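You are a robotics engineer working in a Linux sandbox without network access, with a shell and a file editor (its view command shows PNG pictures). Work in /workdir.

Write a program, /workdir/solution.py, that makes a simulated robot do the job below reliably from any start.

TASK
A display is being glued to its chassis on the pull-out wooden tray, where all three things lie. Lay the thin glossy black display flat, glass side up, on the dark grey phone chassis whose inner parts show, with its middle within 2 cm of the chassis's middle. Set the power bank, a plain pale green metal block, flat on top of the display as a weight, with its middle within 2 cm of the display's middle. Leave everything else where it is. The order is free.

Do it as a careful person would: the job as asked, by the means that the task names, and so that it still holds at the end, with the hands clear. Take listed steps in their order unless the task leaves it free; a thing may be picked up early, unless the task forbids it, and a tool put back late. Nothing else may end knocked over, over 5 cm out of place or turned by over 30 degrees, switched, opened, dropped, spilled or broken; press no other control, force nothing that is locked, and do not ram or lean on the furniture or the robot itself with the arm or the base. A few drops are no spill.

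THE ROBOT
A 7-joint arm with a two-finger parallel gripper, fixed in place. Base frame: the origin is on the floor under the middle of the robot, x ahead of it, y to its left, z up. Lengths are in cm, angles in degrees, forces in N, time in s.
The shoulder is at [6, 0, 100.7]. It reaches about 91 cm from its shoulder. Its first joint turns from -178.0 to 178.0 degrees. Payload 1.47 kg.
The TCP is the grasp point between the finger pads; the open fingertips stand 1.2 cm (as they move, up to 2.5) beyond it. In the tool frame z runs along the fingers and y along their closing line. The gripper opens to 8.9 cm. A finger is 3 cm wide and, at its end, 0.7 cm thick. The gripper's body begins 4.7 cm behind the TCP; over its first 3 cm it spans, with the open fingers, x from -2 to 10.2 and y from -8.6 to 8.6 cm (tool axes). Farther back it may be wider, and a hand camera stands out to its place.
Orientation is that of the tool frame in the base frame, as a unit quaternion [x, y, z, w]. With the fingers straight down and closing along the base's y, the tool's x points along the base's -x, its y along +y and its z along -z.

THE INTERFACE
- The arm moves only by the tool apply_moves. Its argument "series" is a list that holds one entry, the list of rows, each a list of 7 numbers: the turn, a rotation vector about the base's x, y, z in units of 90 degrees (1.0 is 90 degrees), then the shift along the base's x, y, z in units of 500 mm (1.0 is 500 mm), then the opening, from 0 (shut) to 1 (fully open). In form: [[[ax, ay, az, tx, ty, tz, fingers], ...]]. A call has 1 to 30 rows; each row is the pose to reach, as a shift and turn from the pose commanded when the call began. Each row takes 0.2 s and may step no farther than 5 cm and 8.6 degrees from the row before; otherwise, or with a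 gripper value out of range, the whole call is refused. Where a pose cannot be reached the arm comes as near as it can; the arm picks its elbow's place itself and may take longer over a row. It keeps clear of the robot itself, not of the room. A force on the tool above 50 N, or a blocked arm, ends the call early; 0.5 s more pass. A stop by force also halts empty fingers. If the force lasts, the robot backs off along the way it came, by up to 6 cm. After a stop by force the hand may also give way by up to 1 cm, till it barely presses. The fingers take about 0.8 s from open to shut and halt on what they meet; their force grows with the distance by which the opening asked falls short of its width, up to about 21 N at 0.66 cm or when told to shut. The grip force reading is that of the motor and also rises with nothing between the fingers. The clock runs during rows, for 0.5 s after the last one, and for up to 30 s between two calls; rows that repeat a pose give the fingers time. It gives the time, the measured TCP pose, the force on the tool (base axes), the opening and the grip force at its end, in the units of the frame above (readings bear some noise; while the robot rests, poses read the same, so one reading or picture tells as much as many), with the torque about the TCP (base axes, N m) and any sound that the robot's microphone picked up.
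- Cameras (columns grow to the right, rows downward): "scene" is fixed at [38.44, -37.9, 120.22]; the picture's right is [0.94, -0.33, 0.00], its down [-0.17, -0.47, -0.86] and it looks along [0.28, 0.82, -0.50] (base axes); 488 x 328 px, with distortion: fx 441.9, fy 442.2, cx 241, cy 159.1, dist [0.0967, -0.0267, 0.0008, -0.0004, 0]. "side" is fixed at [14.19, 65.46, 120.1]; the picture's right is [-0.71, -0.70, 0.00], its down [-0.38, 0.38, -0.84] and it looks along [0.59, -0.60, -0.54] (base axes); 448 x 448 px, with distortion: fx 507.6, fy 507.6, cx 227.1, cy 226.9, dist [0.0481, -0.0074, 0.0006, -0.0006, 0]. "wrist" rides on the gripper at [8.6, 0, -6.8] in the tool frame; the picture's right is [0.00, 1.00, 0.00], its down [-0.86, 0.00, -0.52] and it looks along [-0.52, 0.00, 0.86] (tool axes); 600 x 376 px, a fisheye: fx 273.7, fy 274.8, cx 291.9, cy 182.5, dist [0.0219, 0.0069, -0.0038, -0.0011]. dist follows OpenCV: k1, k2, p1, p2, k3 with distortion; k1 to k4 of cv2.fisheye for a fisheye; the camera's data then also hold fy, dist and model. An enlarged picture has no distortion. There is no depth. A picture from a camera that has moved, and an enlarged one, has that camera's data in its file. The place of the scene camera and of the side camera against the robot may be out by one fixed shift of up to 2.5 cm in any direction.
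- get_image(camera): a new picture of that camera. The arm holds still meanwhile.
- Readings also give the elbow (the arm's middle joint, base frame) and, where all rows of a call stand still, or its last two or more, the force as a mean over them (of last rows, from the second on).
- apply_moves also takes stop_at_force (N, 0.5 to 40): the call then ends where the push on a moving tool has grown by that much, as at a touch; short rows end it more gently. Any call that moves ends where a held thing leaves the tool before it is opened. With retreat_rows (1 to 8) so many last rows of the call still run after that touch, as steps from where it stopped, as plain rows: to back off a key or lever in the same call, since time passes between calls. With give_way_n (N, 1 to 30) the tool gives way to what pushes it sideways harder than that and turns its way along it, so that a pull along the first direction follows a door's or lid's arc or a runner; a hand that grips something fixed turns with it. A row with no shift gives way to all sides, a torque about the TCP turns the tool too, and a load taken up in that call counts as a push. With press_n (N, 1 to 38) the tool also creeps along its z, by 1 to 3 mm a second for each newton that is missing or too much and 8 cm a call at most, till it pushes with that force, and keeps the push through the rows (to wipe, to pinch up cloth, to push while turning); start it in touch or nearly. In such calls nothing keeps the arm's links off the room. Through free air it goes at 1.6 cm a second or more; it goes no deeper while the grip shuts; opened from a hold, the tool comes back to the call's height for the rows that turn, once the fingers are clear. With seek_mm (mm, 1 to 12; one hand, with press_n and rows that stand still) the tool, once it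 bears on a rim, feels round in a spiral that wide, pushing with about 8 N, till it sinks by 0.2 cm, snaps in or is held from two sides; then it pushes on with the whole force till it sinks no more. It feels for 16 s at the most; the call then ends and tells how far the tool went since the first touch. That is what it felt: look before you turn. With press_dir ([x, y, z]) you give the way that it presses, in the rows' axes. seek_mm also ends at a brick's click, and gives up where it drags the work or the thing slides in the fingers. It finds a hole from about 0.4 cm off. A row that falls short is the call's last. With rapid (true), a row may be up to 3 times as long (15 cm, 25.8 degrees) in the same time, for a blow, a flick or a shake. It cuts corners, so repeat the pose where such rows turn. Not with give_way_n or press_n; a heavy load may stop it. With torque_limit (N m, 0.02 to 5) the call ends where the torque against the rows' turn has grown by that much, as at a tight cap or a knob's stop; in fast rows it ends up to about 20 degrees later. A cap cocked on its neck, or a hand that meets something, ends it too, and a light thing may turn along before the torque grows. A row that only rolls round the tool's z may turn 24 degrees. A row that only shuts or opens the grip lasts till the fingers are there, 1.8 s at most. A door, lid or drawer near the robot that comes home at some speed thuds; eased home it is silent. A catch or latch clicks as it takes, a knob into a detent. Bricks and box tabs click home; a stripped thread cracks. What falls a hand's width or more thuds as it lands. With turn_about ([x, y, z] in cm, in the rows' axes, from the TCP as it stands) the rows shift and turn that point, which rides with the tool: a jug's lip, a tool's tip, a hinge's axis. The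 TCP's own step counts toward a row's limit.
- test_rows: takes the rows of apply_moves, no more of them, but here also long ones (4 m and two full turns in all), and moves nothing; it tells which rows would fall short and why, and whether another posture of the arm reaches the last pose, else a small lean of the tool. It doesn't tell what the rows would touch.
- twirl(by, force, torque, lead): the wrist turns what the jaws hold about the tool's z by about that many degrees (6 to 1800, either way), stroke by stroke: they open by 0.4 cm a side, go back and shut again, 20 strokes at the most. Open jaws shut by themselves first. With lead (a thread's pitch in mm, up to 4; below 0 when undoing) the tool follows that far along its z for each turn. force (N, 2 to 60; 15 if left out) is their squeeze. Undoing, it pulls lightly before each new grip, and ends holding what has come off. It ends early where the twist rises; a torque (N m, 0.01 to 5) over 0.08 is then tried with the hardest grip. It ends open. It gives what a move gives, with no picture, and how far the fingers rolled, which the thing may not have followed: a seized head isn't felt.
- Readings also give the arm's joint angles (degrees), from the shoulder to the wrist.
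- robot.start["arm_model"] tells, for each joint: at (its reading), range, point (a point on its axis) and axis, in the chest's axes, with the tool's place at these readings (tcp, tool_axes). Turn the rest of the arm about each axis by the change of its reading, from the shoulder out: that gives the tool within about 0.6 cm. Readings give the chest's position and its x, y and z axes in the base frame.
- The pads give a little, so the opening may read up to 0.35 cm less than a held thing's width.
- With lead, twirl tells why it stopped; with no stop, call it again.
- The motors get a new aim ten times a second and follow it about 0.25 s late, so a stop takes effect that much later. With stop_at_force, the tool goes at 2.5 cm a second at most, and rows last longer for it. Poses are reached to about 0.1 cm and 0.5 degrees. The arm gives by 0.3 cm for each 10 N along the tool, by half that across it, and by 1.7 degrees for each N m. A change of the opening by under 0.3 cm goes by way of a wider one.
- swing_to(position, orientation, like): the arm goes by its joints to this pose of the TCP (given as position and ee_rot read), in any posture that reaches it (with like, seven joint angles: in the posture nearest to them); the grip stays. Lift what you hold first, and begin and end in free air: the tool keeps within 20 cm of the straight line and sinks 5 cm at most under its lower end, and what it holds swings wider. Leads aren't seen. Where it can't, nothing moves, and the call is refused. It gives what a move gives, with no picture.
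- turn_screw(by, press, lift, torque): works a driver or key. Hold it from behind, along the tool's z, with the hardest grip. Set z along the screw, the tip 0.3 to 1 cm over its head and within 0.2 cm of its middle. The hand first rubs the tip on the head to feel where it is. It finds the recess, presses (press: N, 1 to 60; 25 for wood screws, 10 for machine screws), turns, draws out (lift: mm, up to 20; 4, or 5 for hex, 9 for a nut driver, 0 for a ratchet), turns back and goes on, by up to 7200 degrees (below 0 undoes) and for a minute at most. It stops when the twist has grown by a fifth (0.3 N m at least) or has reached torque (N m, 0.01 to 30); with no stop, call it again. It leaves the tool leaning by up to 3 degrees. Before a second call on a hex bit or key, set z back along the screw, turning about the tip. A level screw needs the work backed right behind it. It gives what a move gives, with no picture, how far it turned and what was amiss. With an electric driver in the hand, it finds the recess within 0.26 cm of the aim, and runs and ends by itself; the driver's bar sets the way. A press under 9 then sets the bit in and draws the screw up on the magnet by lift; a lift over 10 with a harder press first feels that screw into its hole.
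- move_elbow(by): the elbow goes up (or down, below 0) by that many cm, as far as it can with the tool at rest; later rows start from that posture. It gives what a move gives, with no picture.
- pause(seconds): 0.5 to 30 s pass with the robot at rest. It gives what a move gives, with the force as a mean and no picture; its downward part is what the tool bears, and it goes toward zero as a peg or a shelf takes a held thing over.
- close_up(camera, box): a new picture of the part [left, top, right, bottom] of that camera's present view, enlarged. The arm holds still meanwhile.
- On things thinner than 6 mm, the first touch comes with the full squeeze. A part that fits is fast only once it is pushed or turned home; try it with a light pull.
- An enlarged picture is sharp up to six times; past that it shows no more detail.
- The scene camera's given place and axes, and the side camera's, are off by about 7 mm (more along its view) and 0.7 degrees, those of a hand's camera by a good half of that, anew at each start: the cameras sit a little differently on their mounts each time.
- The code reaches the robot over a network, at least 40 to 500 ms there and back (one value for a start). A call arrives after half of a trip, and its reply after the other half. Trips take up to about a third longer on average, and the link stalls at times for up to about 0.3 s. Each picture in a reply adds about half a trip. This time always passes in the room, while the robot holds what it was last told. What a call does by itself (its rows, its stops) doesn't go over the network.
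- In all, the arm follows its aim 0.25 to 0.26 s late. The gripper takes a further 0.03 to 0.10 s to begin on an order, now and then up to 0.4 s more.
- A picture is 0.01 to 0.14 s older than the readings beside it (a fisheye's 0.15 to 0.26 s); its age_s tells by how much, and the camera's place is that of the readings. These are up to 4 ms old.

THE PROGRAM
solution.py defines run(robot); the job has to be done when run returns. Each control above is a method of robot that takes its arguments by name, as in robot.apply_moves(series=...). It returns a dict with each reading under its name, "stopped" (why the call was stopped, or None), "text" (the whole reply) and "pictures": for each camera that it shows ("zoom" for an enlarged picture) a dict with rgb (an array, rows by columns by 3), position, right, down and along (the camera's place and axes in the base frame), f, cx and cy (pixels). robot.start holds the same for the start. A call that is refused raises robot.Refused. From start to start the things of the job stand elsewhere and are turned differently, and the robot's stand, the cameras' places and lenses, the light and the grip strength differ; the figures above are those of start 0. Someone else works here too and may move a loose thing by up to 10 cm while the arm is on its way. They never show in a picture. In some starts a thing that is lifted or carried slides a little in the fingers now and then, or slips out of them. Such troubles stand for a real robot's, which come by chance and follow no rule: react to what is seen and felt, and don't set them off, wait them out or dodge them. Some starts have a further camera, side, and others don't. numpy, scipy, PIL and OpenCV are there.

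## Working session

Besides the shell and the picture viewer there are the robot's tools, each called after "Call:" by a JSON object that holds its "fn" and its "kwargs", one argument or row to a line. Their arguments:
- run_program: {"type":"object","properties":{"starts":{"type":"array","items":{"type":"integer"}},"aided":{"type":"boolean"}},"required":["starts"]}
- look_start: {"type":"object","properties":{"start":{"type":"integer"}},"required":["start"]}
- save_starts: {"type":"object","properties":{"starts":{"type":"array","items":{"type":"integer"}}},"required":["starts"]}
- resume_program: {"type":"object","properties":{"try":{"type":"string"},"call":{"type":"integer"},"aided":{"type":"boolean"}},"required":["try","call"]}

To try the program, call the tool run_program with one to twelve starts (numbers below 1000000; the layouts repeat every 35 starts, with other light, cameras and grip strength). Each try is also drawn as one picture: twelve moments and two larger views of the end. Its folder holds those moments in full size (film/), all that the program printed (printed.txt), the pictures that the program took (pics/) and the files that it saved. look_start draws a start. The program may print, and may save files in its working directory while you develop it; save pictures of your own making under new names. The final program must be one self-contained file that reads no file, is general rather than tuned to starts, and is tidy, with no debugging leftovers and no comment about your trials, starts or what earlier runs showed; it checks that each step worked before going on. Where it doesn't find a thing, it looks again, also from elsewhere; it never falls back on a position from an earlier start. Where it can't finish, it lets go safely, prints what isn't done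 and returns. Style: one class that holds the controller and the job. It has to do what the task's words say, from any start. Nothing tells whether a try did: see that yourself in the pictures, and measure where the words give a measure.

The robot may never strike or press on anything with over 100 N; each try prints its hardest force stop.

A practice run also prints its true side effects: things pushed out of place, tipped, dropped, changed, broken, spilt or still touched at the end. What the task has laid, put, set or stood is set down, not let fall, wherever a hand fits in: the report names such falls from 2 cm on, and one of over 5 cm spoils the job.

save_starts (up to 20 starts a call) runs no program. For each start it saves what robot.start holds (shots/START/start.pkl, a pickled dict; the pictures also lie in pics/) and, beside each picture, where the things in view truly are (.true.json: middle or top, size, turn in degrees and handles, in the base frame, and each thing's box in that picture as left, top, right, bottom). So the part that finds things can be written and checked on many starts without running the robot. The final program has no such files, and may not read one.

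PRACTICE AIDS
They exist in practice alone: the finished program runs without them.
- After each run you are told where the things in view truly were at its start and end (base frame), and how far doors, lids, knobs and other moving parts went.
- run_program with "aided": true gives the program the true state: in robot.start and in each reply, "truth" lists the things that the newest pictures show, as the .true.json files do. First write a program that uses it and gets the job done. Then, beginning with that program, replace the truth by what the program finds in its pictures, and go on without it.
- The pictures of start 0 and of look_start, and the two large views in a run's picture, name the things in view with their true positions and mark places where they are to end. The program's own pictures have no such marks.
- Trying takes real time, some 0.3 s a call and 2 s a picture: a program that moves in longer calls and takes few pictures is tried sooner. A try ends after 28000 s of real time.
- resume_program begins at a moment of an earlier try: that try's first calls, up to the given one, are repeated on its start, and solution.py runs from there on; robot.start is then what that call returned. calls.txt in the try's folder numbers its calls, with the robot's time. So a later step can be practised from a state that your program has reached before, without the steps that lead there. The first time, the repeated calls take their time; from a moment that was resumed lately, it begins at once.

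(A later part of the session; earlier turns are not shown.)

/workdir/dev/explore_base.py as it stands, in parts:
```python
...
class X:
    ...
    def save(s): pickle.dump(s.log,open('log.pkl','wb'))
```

View /workdir/dev/v.png

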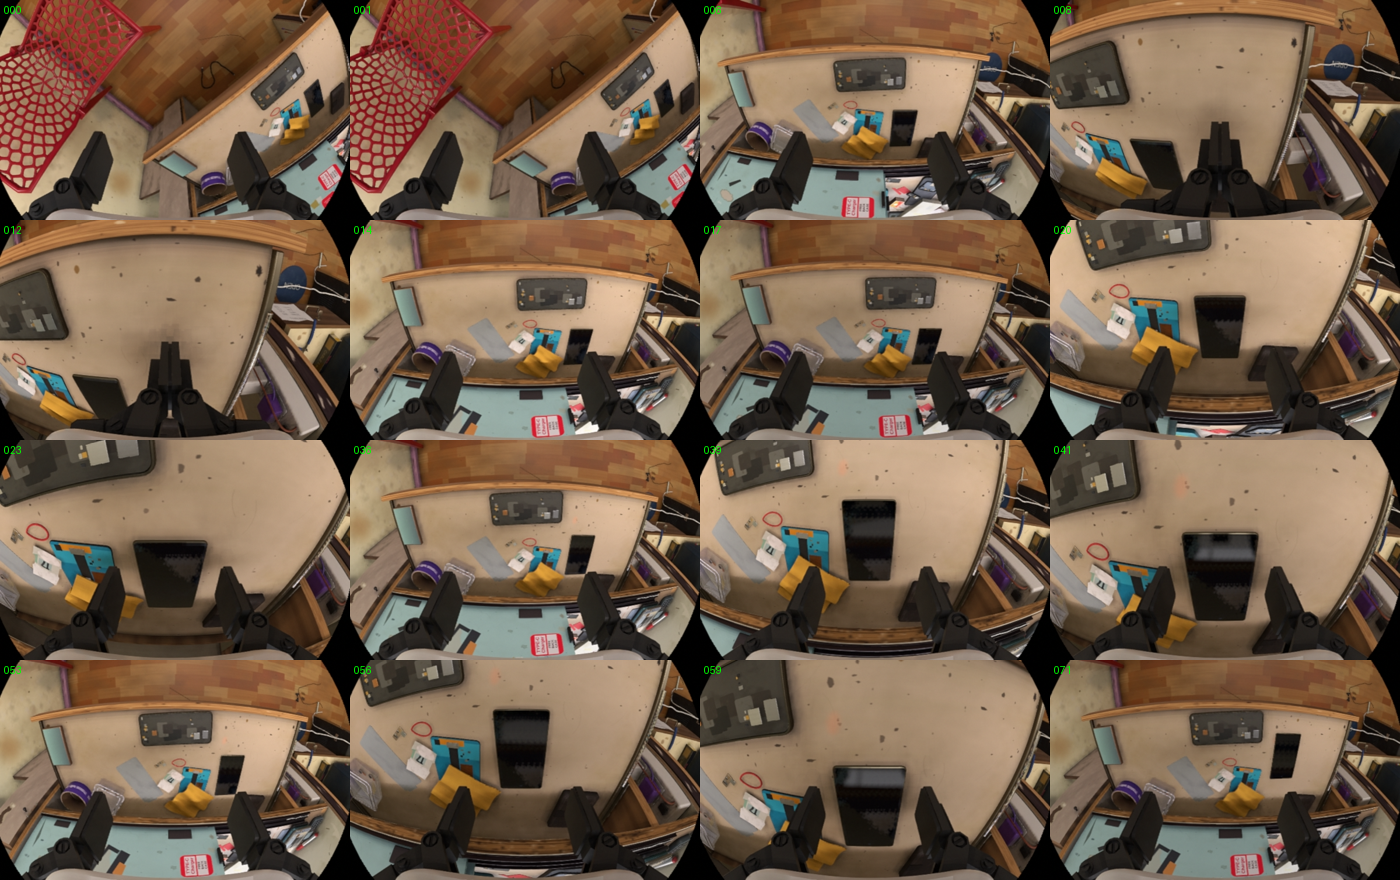

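Call:
{"fn": "run_program", "kwargs": {
  "starts": [2100,2137,2174,2212,2252,2291,2334,2374,2412,2449]
}}

```text
start 2100: the program ran to its end; ended at 132 s after 57 calls; force stops 0; side effects: none; picture: runs/035_start2100/film.png
truly, at the start (base frame, cm): old display middle [59.1, 46.1, 67.1], turned -45.0 degrees; dark phone chassis middle [54.8, 29.9, 67.3], turned 48.0 degrees; power bank middle [81.0, 7.0, 67.5], turned -45.0 degrees
truly, at the end (base frame, cm): old display middle [54.7, 30.2, 67.8], turned 47.0 degrees; dark phone chassis middle [54.8, 29.9, 67.3], turned 48.0 degrees; power bank middle [54.7, 30.1, 68.5], turned 48.0 degrees; stickered sliding door middle [79.2, 28.9, 88.0], slid to 0.0 (shut 27.0, open 0.0); inner sliding door middle [79.9, 30.3, 88.0], slid to 0.0 (shut 36.0, open 0.0); rubber band middle [63.2, 31.9, 67.1]; metal bracket middle [66.6, 29.4, 67.1], turned -100.0 degrees; small parts bag middle [68.1, 34.2, 67.3]; flex connector middle [65.7, 48.6, 78.1], turned 35.0 degrees; display backing plate middle [73.6, 29.1, 67.0], turned -15.0 degrees; pull-out tray middle [70.2, 35.9, 66.3], slid to 19.99 (shut 0.0, open 20.0); new display middle [66.9, 40.6, 67.1], turned -52.0 degrees; yellow cleaning cloth middle [69.3, 42.6, 67.9]; clear box lid middle [83.7, 25.6, 70.6], turned -76.0 degrees; red opening pick middle [67.3, 53.8, 78.0], turned -8.0 degrees; clear parts box middle [83.7, 25.6, 68.7], turned -76.0 degrees
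truly, parts that move: stickered sliding door slides from 270 (shut) to 0 (open) mm: 0 at the start, 0 to 0 on the way, 0 at the end; inner sliding door slides from 360 (shut) to 0 (open) mm: 0 at the start, 0 to 0 on the way, 0 at the end; pull-out tray slides from 0 (shut) to 200 (open) mm: 200 at the start, 199.9 to 200 on the way, 199.9 at the end; switch board rocker turns from -9 (shut) to 9 (open) degrees: -9 at the start, -9 to -9 on the way, -9 at the end; grey wicket flap turns from 0 (shut) to 88 (open) degrees: 0 at the start, 0 to 0 on the way, 0 at the end
Done: the display lies on the chassis, with the power bank on top.

start 2137: the program ran to its end; ended at 106 s after 50 calls; force stops 0; side effects: none; picture: runs/035_start2137/film.png
truly, at the start (base frame, cm): old display middle [49.1, 48.9, 67.1], turned -45.0 degrees; dark phone chassis middle [53.7, 31.1, 67.3], turned 45.0 degrees; power bank middle [71.5, 18.3, 67.5], turned -45.0 degrees; switch board rocker middle [39.5, 71.9, 71.5], turned to -9.0 degrees (shut -9.0, open 9.0); purple charger middle [40.2, 71.3, 66.5], turned 111.0 degrees; keypad phone middle [41.6, 76.9, 78.7], turned -41.0 degrees; scrap antenna bezel middle [57.3, 61.3, 78.7], turned -162.0 degrees
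truly, at the end (base frame, cm): old display middle [54.0, 31.4, 67.8], turned 45.0 degrees; dark phone chassis middle [53.7, 31.1, 67.3], turned 45.0 degrees; power bank middle [54.2, 31.9, 68.5], turned 44.0 degrees; stickered sliding door middle [75.6, 32.4, 88.0], slid to 0.0 (shut 27.0, open 0.0); inner sliding door middle [76.4, 33.9, 88.0], slid to 0.0 (shut 36.0, open 0.0); rubber band middle [59.6, 35.4, 67.1]; metal bracket middle [63.1, 32.9, 67.1], turned -100.0 degrees; small parts bag middle [64.4, 37.6, 67.3]; flex connector middle [62.2, 52.1, 78.1], turned 35.0 degrees; display backing plate middle [70.1, 32.6, 67.0], turned -15.0 degrees; pull-out tray middle [66.6, 39.4, 66.3], slid to 20.0 (shut 0.0, open 20.0); new display middle [63.3, 44.1, 67.1], turned -52.0 degrees; yellow cleaning cloth middle [65.8, 46.1, 67.9]; clear box lid middle [80.1, 29.1, 70.6], turned -76.0 degrees; camera module middle [77.3, 29.9, 67.6], turned -45.0 degrees; red opening pick middle [63.7, 57.3, 78.0], turned -8.0 degrees
truly, parts that move: switch board rocker turns from -9 (shut) to 9 (open) degrees: -9 at the start, -9 to -9 on the way, -9 at the end; stickered sliding door slides from 270 (shut) to 0 (open) mm: 0 at the start, 0 to 0 on the way, 0 at the end; inner sliding door slides from 360 (shut) to 0 (open) mm: 0 at the start, 0 to 0 on the way, 0 at the end; pull-out tray slides from 0 (shut) to 200 (open) mm: 200 at the start, 200 to 200 on the way, 200 at the end
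Done: the display lies on the chassis, with the power bank on top.

start 2174: the program ran to its end; ended at 195 s after 95 calls; force stops 0; side effects: none; picture: runs/035_start2174/film.png
truly, at the start (base frame, cm): old display middle [51.5, 52.8, 67.1], turned -45.0 degrees; dark phone chassis middle [60.8, 31.1, 67.3], turned 45.0 degrees; power bank middle [82.0, 14.1, 67.5], turned -45.0 degrees; metal bracket middle [70.1, 32.9, 67.1], turned -100.0 degrees; rubber band middle [66.7, 35.4, 67.1]; stickered sliding door middle [82.7, 32.4, 88.0], slid to 0.0 (shut 27.0, open 0.0); inner sliding door middle [83.5, 33.8, 88.0], slid to 0.0 (shut 36.0, open 0.0); display backing plate middle [77.2, 32.6, 67.0], turned -15.0 degrees; small parts bag middle [71.6, 37.7, 67.3]; camera module middle [85.6, 27.1, 67.6], turned -15.0 degrees; camera module middle [84.4, 29.8, 67.6], turned -45.0 degrees
truly, at the end (base frame, cm): old display middle [60.9, 31.0, 67.8], turned 45.0 degrees; dark phone chassis middle [60.8, 31.1, 67.3], turned 45.0 degrees; power bank middle [60.8, 31.0, 68.5], turned 45.0 degrees; stickered sliding door middle [82.7, 32.4, 88.0], slid to 0.0 (shut 27.0, open 0.0); inner sliding door middle [83.5, 33.8, 88.0], slid to 0.0 (shut 36.0, open 0.0); rubber band middle [66.7, 35.4, 67.1]; metal bracket middle [70.1, 32.9, 67.1], turned -100.0 degrees; small parts bag middle [71.5, 37.6, 67.3]; flex connector middle [69.2, 52.1, 78.1], turned 34.0 degrees; display backing plate middle [77.2, 32.6, 67.0], turned -15.0 degrees; pull-out tray middle [73.7, 39.4, 66.3], slid to 20.0 (shut 0.0, open 20.0); new display middle [70.4, 44.1, 67.1], turned -52.0 degrees; yellow cleaning cloth middle [72.9, 46.1, 67.9]; clear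 box lid middle [87.2, 29.1, 70.6], turned -76.0 degrees; camera module middle [84.4, 29.9, 67.6], turned -45.0 degrees; camera module middle [85.6, 27.1, 67.6], turned -15.0 degrees
truly, parts that move: stickered sliding door slides from 270 (shut) to 0 (open) mm: 0 at the start, 0 to 0 on the way, 0 at the end; inner sliding door slides from 360 (shut) to 0 (open) mm: 0 at the start, 0 to 0 on the way, 0 at the end; pull-out tray slides from 0 (shut) to 200 (open) mm: 200 at the start, 200 to 200 on the way, 200 at the end; switch board rocker turns from -9 (shut) to 9 (open) degrees: -9 at the start, -9 to -9 on the way, -9 at the end
Trouble: the display slipped out of the fingers.
Trouble: the display slipped out of the fingers.
Trouble: the display slipped out of the fingers.
Done: the display lies on the chassis, with the power bank on top.

start 2212: the program ran to its end; ended at 160 s after 73 calls; force stops 0; side effects: none; picture: runs/035_start2212/film.png
truly, at the start (base frame, cm): old display middle [44.9, 44.6, 67.1], turned -45.0 degrees; dark phone chassis middle [50.6, 32.2, 67.3], turned -134.0 degrees; power bank middle [70.4, 17.0, 67.5], turned -45.0 degrees
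truly, at the end (base frame, cm): old display middle [51.5, 32.8, 67.8], turned 46.0 degrees; dark phone chassis middle [50.6, 32.2, 67.3], turned -134.0 degrees; power bank middle [51.8, 32.9, 68.5], turned 46.0 degrees; stickered sliding door middle [75.6, 32.4, 88.0], slid to 0.0 (shut 27.0, open 0.0); inner sliding door middle [76.4, 33.9, 88.0], slid to 0.0 (shut 36.0, open 0.0); rubber band middle [59.6, 35.4, 67.1]; metal bracket middle [63.1, 32.9, 67.1], turned -100.0 degrees; small parts bag middle [64.4, 37.6, 67.3]; flex connector middle [62.2, 52.1, 78.1], turned 35.0 degrees; display backing plate middle [70.1, 32.6, 67.0], turned -15.0 degrees; pull-out tray middle [66.6, 39.4, 66.3], slid to 20.0 (shut 0.0, open 20.0); new display middle [63.3, 44.1, 67.1], turned -52.0 degrees; yellow cleaning cloth middle [65.8, 46.1, 67.9]; clear box lid middle [80.1, 29.1, 70.6], turned -76.0 degrees; camera module middle [77.3, 29.9, 67.6], turned -45.0 degrees; camera module middle [78.6, 27.1, 67.6], turned -15.0 degrees
truly, parts that move: stickered sliding door slides from 270 (shut) to 0 (open) mm: 0 at the start, 0 to 0 on the way, 0 at the end; inner sliding door slides from 360 (shut) to 0 (open) mm: 0 at the start, 0 to 0 on the way, 0 at the end; pull-out tray slides from 0 (shut) to 200 (open) mm: 200 at the start, 200 to 200 on the way, 200 at the end; switch board rocker turns from -9 (shut) to 9 (open) degrees: -9 at the start, -9 to -9 on the way, -9 at the end
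Trouble: the display slipped out of the fingers.
Done: the display lies on the chassis, with the power bank on top.

start 2252: the program ran to its end; ended at 139 s after 55 calls; force stops 0; side effects: none; picture: runs/035_start2252/film.png
truly, at the start (base frame, cm): old display middle [54.1, 48.4, 67.1], turned -45.0 degrees; dark phone chassis middle [60.8, 31.1, 67.3], turned 45.0 degrees; power bank middle [80.9, 16.0, 67.5], turned -45.0 degrees
truly, at the end (base frame, cm): old display middle [60.7, 30.9, 67.8], turned 45.0 degrees; dark phone chassis middle [60.8, 31.1, 67.3], turned 45.0 degrees; power bank middle [60.6, 31.1, 68.5], turned 44.0 degrees; stickered sliding door middle [82.7, 32.4, 88.0], slid to 0.0 (shut 27.0, open 0.0); inner sliding door middle [83.5, 33.9, 88.0], slid to 0.0 (shut 36.0, open 0.0); rubber band middle [66.7, 35.4, 67.1]; metal bracket middle [70.1, 32.9, 67.1], turned -100.0 degrees; small parts bag middle [71.6, 37.7, 67.3]; flex connector middle [69.2, 52.1, 78.1], turned 35.0 degrees; display backing plate middle [77.2, 32.6, 67.0], turned -15.0 degrees; pull-out tray middle [73.7, 39.4, 66.3], slid to 20.0 (shut 0.0, open 20.0); new display middle [70.4, 44.1, 67.1], turned -52.0 degrees; yellow cleaning cloth middle [72.9, 46.1, 67.9]; clear box lid middle [87.2, 29.1, 70.6], turned -76.0 degrees; camera module middle [84.4, 29.9, 67.6], turned -45.0 degrees; camera module middle [85.6, 27.1, 67.6], turned -15.0 degrees
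truly, parts that move: stickered sliding door slides from 270 (shut) to 0 (open) mm: 0 at the start, 0 to 0 on the way, 0 at the end; inner sliding door slides from 360 (shut) to 0 (open) mm: 0 at the start, 0 to 0 on the way, 0 at the end; pull-out tray slides from 0 (shut) to 200 (open) mm: 200 at the start, 200 to 200 on the way, 200 at the end; switch board rocker turns from -9 (shut) to 9 (open) degrees: -9 at the start, -9 to -9 on the way, -9 at the end
Done: the display lies on the chassis, with the power bank on top.

start 2291: the program ran to its end; ended at 113 s after 50 calls; force stops 0; side effects: none; picture: runs/035_start2291/film.png
truly, at the start (base frame, cm): old display middle [49.8, 51.2, 67.1], turned -45.0 degrees; dark phone chassis middle [50.2, 34.7, 67.3], turned 45.0 degrees; power bank middle [66.2, 18.9, 67.5], turned -45.0 degrees; rubber band middle [56.1, 39.0, 67.1]; metal bracket middle [59.5, 36.5, 67.1], turned -100.0 degrees; small parts bag middle [61.0, 41.3, 67.3]; flex connector middle [58.6, 55.6, 78.1], turned 35.0 degrees; new display middle [59.8, 47.6, 67.1], turned -52.0 degrees
truly, at the end (base frame, cm): old display middle [50.2, 34.7, 67.8], turned 45.0 degrees; dark phone chassis middle [50.2, 34.7, 67.3], turned 45.0 degrees; power bank middle [50.1, 34.6, 68.5], turned 46.0 degrees; stickered sliding door middle [72.1, 36.0, 88.0], slid to 0.0 (shut 27.0, open 0.0); inner sliding door middle [72.9, 37.4, 88.0], slid to 0.0 (shut 36.0, open 0.0); rubber band middle [56.1, 39.0, 67.1]; metal bracket middle [59.5, 36.5, 67.1], turned -100.0 degrees; small parts bag middle [60.9, 41.2, 67.3]; flex connector middle [58.6, 55.6, 78.1], turned 35.0 degrees; display backing plate middle [66.6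, 36.2, 67.0], turned -15.0 degrees; pull-out tray middle [63.1, 43.0, 66.3], slid to 19.99 (shut 0.0, open 20.0); new display middle [59.8, 47.7, 67.1], turned -52.0 degrees; yellow cleaning cloth middle [62.3, 49.7, 67.9]; clear box lid middle [76.6, 32.7, 70.6], turned -76.0 degrees; camera module middle [73.8, 33.4, 67.6], turned -45.0 degrees; camera module middle [75.0, 30.6, 67.6], turned -15.0 degrees
truly, parts that move: stickered sliding door slides from 270 (shut) to 0 (open) mm: 0 at the start, 0 to 0 on the way, 0 at the end; inner sliding door slides from 360 (shut) to 0 (open) mm: 0 at the start, 0 to 0 on the way, 0 at the end; pull-out tray slides from 0 (shut) to 200 (open) mm: 200 at the start, 199.9 to 200 on the way, 199.9 at the end; switch board rocker turns from -9 (shut) to 9 (open) degrees: -9 at the start, -9 to -9 on the way, -9 at the end
Done: the display lies on the chassis, with the power bank on top.

start 2334: the program ran to its end; ended at 236 s after 106 calls; force stops 0; side effects: none; picture: runs/035_start2334/film.png
truly, at the start (base frame, cm): old display middle [46.7, 57.4, 67.1], turned -45.0 degrees; dark phone chassis middle [53.7, 38.2, 67.3], turned 45.0 degrees; power bank middle [76.9, 19.9, 67.5], turned -45.0 degrees
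truly, at the end (base frame, cm): old display middle [53.6, 38.3, 67.8], turned 45.0 degrees; dark phone chassis middle [53.7, 38.2, 67.3], turned 45.0 degrees; power bank middle [53.5, 38.5, 68.5], turned 46.0 degrees; stickered sliding door middle [75.6, 39.5, 88.0], slid to 0.0 (shut 27.0, open 0.0); inner sliding door middle [76.4, 40.9, 88.0], slid to 0.0 (shut 36.0, open 0.0); rubber band middle [59.6, 42.5, 67.1]; metal bracket middle [63.1, 40.0, 67.1], turned -100.0 degrees; small parts bag middle [64.4, 44.7, 67.3]; flex connector middle [62.1, 59.2, 78.1], turned 35.0 degrees; display backing plate middle [70.1, 39.7, 67.0], turned -15.0 degrees; pull-out tray middle [66.6, 46.5, 66.3], slid to 20.0 (shut 0.0, open 20.0); new display middle [63.3, 51.2, 67.1], turned -52.0 degrees; yellow cleaning cloth middle [65.8, 53.2, 67.9]; clear box lid middle [80.1, 36.2, 70.6], turned -76.0 degrees; red opening pick middle [63.7, 64.4, 78.0], turned -8.0 degrees; clear parts box middle [80.1, 36.2, 68.7], turned -76.0 degrees
truly, parts that move: stickered sliding door slides from 270 (shut) to 0 (open) mm: 0 at the start, 0 to 0 on the way, 0 at the end; inner sliding door slides from 360 (shut) to 0 (open) mm: 0 at the start, 0 to 0 on the way, 0 at the end; pull-out tray slides from 0 (shut) to 200 (open) mm: 200 at the start, 200 to 200 on the way, 200 at the end; switch board rocker turns from -9 (shut) to 9 (open) degrees: -9 at the start, -9 to -9 on the way, -9 at the end; grey wicket flap turns from 0 (shut) to 88 (open) degrees: 0 at the start, 0 to 0 on the way, 0 at the end
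Trouble: the chassis is no longer where it was.
Trouble: the chassis is no longer where it was.
Trouble: the power bank slipped out of the fingers.
Done: the display lies on the chassis, with the power bank on top.

start 2374: the program ran to its end; ended at 103 s after 49 calls; force stops 0; side effects: none; picture: runs/035_start2374/film.png
truly, at the start (base frame, cm): old display middle [52.0, 46.7, 67.1], turned -45.0 degrees; dark phone chassis middle [57.3, 34.7, 67.3], turned 45.0 degrees; power bank middle [75.0, 20.9, 67.5], turned -45.0 degrees; switch board rocker middle [43.0, 75.5, 71.5], turned to -9.0 degrees (shut -9.0, open 9.0); scrap antenna bezel middle [60.9, 64.9, 78.7], turned -162.0 degrees; keypad phone middle [45.1, 80.5, 78.7], turned -41.0 degrees; silver phone chassis middle [52.5, 77.2, 80.2], turned -44.0 degrees; flex connector middle [65.7, 55.6, 78.1], turned 35.0 degrees; purple charger middle [43.7, 74.8, 66.5], turned 111.0 degrees; cracked phone middle [52.7, 76.9, 78.7], turned -45.0 degrees; teal phone chassis middle [53.3, 77.0, 79.5], turned -47.0 degrees; loose display middle [55.1, 75.7, 78.1], turned -44.0 degrees
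truly, at the end (base frame, cm): old display middle [57.3, 34.6, 67.8], turned 45.0 degrees; dark phone chassis middle [57.3, 34.7, 67.3], turned 45.0 degrees; power bank middle [57.3, 34.7, 68.5], turned 46.0 degrees; stickered sliding door middle [79.2, 36.0, 88.0], slid to 0.0 (shut 27.0, open 0.0); inner sliding door middle [79.9, 37.4, 88.0], slid to 0.0 (shut 36.0, open 0.0); rubber band middle [63.2, 39.0, 67.1]; metal bracket middle [66.6, 36.5, 67.1], turned -100.0 degrees; small parts bag middle [68.0, 41.2, 67.3]; flex connector middle [65.7, 55.6, 78.1], turned 35.0 degrees; display backing plate middle [73.6, 36.2, 67.0], turned -15.0 degrees; pull-out tray middle [70.2, 43.0, 66.3], slid to 20.0 (shut 0.0, open 20.0); new display middle [66.8, 47.6, 67.1], turned -52.0 degrees; yellow cleaning cloth middle [69.3, 49.7, 67.9]; clear box lid middle [83.6, 32.7, 70.6], turned -76.0 degrees; camera module middle [80.9, 33.4, 67.6], turned -45.0 degrees; camera module middle [82.1, 30.6, 67.6], turned -15.0 degrees
truly, parts that move: switch board rocker turns from -9 (shut) to 9 (open) degrees: -9 at the start, -9 to -9 on the way, -9 at the end; stickered sliding door slides from 270 (shut) to 0 (open) mm: 0 at the start, 0 to 0 on the way, 0 at the end; inner sliding door slides from 360 (shut) to 0 (open) mm: 0 at the start, 0 to 0 on the way, 0 at the end; pull-out tray slides from 0 (shut) to 200 (open) mm: 200 at the start, 200 to 200 on the way, 200 at the end
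Done: the display lies on the chassis, with the power bank on top.

start 2412: the program ran to its end; ended at 144 s after 62 calls; force stops 0; side effects: none; picture: runs/035_start2412/film.png
truly, at the start (base frame, cm): old display middle [38.0, 47.4, 67.1], turned -45.0 degrees; dark phone chassis middle [46.7, 31.1, 67.3], turned 45.0 degrees; power bank middle [63.1, 18.2, 67.5], turned -45.0 degrees; stickered sliding door middle [68.6, 32.4, 88.0], slid to 0.0 (shut 27.0, open 0.0); inner sliding door middle [69.3, 33.8, 88.0], slid to 0.0 (shut 36.0, open 0.0)
truly, at the end (base frame, cm): old display middle [46.8, 31.1, 67.8], turned 45.0 degrees; dark phone chassis middle [46.7, 31.1, 67.3], turned 45.0 degrees; power bank middle [46.9, 31.1, 68.5], turned 45.0 degrees; stickered sliding door middle [68.6, 32.4, 88.0], slid to 0.0 (shut 27.0, open 0.0); inner sliding door middle [69.3, 33.8, 88.0], slid to 0.0 (shut 36.0, open 0.0); rubber band middle [52.6, 35.4, 67.1]; metal bracket middle [56.0, 32.9, 67.1], turned -100.0 degrees; small parts bag middle [57.3, 37.6, 67.3]; flex connector middle [55.1, 52.1, 78.1], turned 35.0 degrees; display backing plate middle [63.0, 32.6, 67.0], turned -15.0 degrees; pull-out tray middle [59.6, 39.4, 66.3], slid to 20.0 (shut 0.0, open 20.0); new display middle [56.2, 44.1, 67.1], turned -52.0 degrees; yellow cleaning cloth middle [58.7, 46.1, 67.9]; clear box lid middle [73.0, 29.1, 70.6], turned -76.0 degrees; red opening pick middle [56.7, 57.3, 78.0], turned -8.0 degrees; clear parts box middle [73.0, 29.1, 68.7], turned -76.0 degrees
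truly, parts that move: stickered sliding door slides from 270 (shut) to 0 (open) mm: 0 at the start, 0 to 0 on the way, 0 at the end; inner sliding door slides from 360 (shut) to 0 (open) mm: 0 at the start, 0 to 0 on the way, 0 at the end; pull-out tray slides from 0 (shut) to 200 (open) mm: 200 at the start, 200 to 200 on the way, 200 at the end; switch board rocker turns from -9 (shut) to 9 (open) degrees: -9 at the start, -9 to -9 on the way, -9 at the end
Done: the display lies on the chassis, with the power bank on top.

start 2449: the program ran to its end; ended at 124 s after 50 calls; force stops 0; side effects: none; picture: runs/035_start2449/film.png
truly, at the start (base frame, cm): old display middle [45.0, 52.7, 67.1], turned -45.0 degrees; dark phone chassis middle [57.3, 34.6, 67.3], turned 45.0 degrees; power bank middle [80.0, 14.8, 67.5], turned -45.0 degrees; rubber band middle [63.2, 38.9, 67.1]; metal bracket middle [66.6, 36.4, 67.1], turned -100.0 degrees; flex connector middle [65.7, 55.6, 78.1], turned 34.0 degrees; small parts bag middle [68.1, 41.2, 67.3]; new display middle [66.9, 47.6, 67.1], turned -52.0 degrees; stickered sliding door middle [79.2, 35.9, 88.0], slid to 0.0 (shut 27.0, open 0.0); inner sliding door middle [80.0, 37.4, 88.0], slid to 0.0 (shut 36.0, open 0.0); pull-out tray middle [70.2, 42.9, 66.3], slid to 20.0 (shut 0.0, open 20.0); scrap antenna bezel middle [60.9, 64.8, 78.7], turned -162.0 degrees
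truly, at the end (base frame, cm): old display middle [57.2, 34.6, 67.8], turned 45.0 degrees; dark phone chassis middle [57.3, 34.7, 67.3], turned 45.0 degrees; power bank middle [57.3, 34.5, 68.5], turned 46.0 degrees; stickered sliding door middle [79.2, 35.9, 88.0], slid to 0.0 (shut 27.0, open 0.0); inner sliding door middle [80.0, 37.4, 88.0], slid to 0.0 (shut 36.0, open 0.0); rubber band middle [63.2, 38.9, 67.1]; metal bracket middle [66.6, 36.4, 67.1], turned -100.0 degrees; small parts bag middle [68.0, 41.2, 67.3]; flex connector middle [65.7, 55.6, 78.1], turned 34.0 degrees; display backing plate middle [73.6, 36.2, 67.0], turned -15.0 degrees; pull-out tray middle [70.2, 42.9, 66.3], slid to 20.0 (shut 0.0, open 20.0); new display middle [66.9, 47.6, 67.1], turned -52.0 degrees; yellow cleaning cloth middle [69.3, 49.6, 67.9]; clear box lid middle [83.7, 32.6, 70.6], turned -76.0 degrees; camera module middle [82.1, 30.6, 67.6], turned -15.0 degrees; red opening pick middle [67.3, 60.8, 78.0], turned -8.0 degrees
truly, parts that move: stickered sliding door slides from 270 (shut) to 0 (open) mm: 0 at the start, 0 to 0 on the way, 0 at the end; inner sliding door slides from 360 (shut) to 0 (open) mm: 0 at the start, 0 to 0 on the way, 0 at the end; pull-out tray slides from 0 (shut) to 200 (open) mm: 200 at the start, 200 to 200 on the way, 200 at the end; switch board rocker turns from -9 (shut) to 9 (open) degrees: -9 at the start, -9 to -9 on the way, -9 at the end
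Done: the display lies on the chassis, with the power bank on top.
```

```bash
cd /workdir/runs/035_start2334 && python - <<'EOF'
from PIL import Image, ImageDraw
import glob
F=sorted(glob.glob('pics/*_wrist.png'))[6:22]; print([f[5:8] for f in F])
W=Image.new('RGB',(1400,880))
for i,f in enumerate(F):
    im=Image.open(f).resize((350,220)); ImageDraw.Draw(im).text((4,4),f[5:8],fill=(0,255,0)); W.paste(im,((i%4)*350,(i//4)*220))
W.save('/workdir/dev/v.png')
EOF
```

```text
['017', '020', '023', '033', '041', '044', '046', '057', '070', '073', '075', '085', '096', '099', '101', '113']
```

View /workdir/dev/v.png

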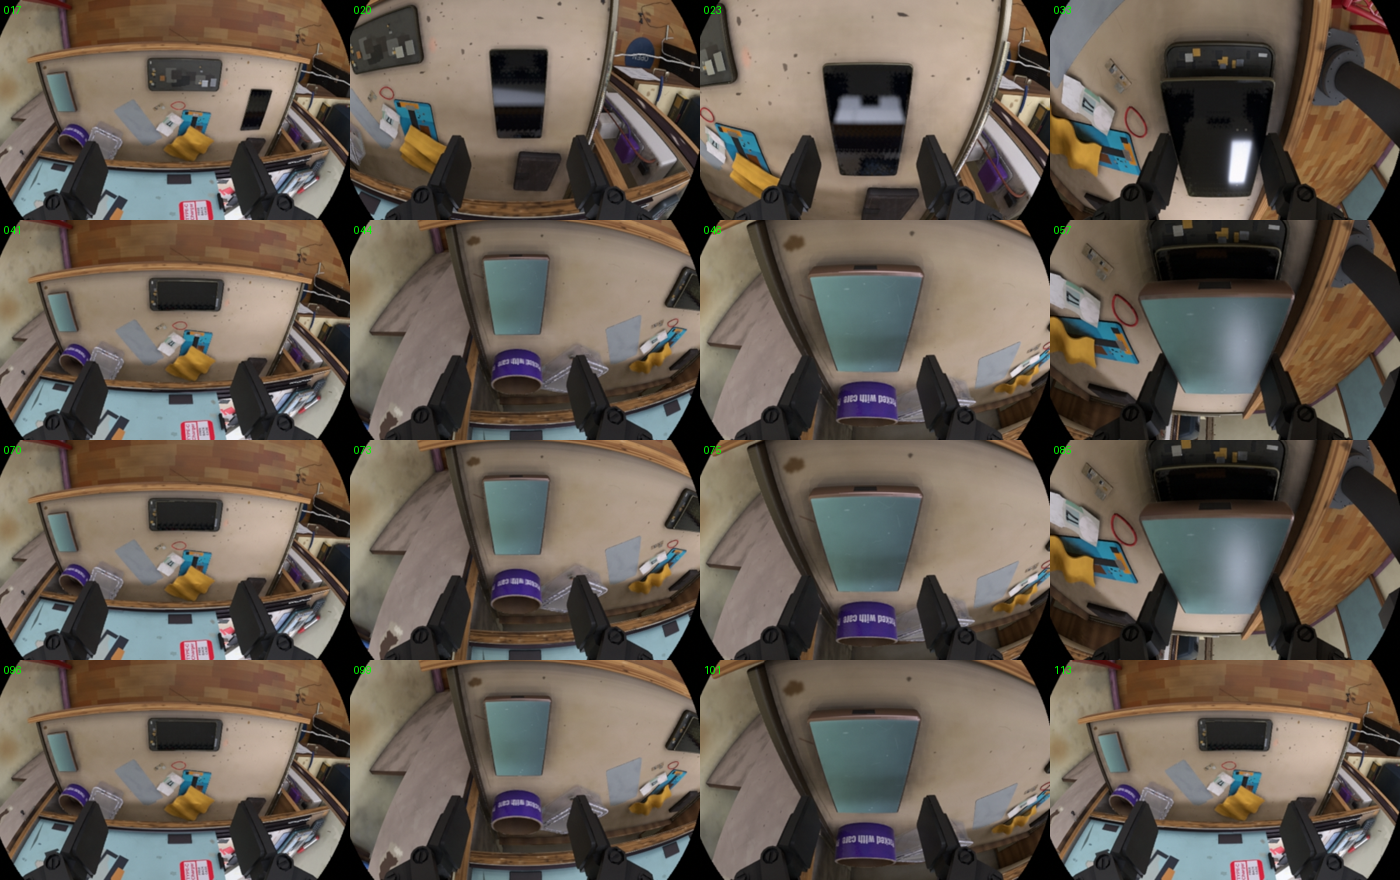

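```bash
cd /workdir && cmp solution.py runs/035_start2449/solution.py && cmp solution.py runs/034_start1083/solution.py && echo same && grep -nE "open\(|pickle|truth|imwrite|start [0-9]" solution.py; grep -c "^class " solution.py; cat runs/03[45]_*/printed.txt | sort | uniq -c; grep -l slipped runs/03[45]_*/printed.txt | wc -l
```

```text
same
1
     20 Done: the display lies on the chassis, with the power bank on top.
      2 Trouble: the chassis is no longer where it was.
      8 Trouble: the display slipped out of the fingers.
      2 Trouble: the power bank slipped out of the fingers.
6
```

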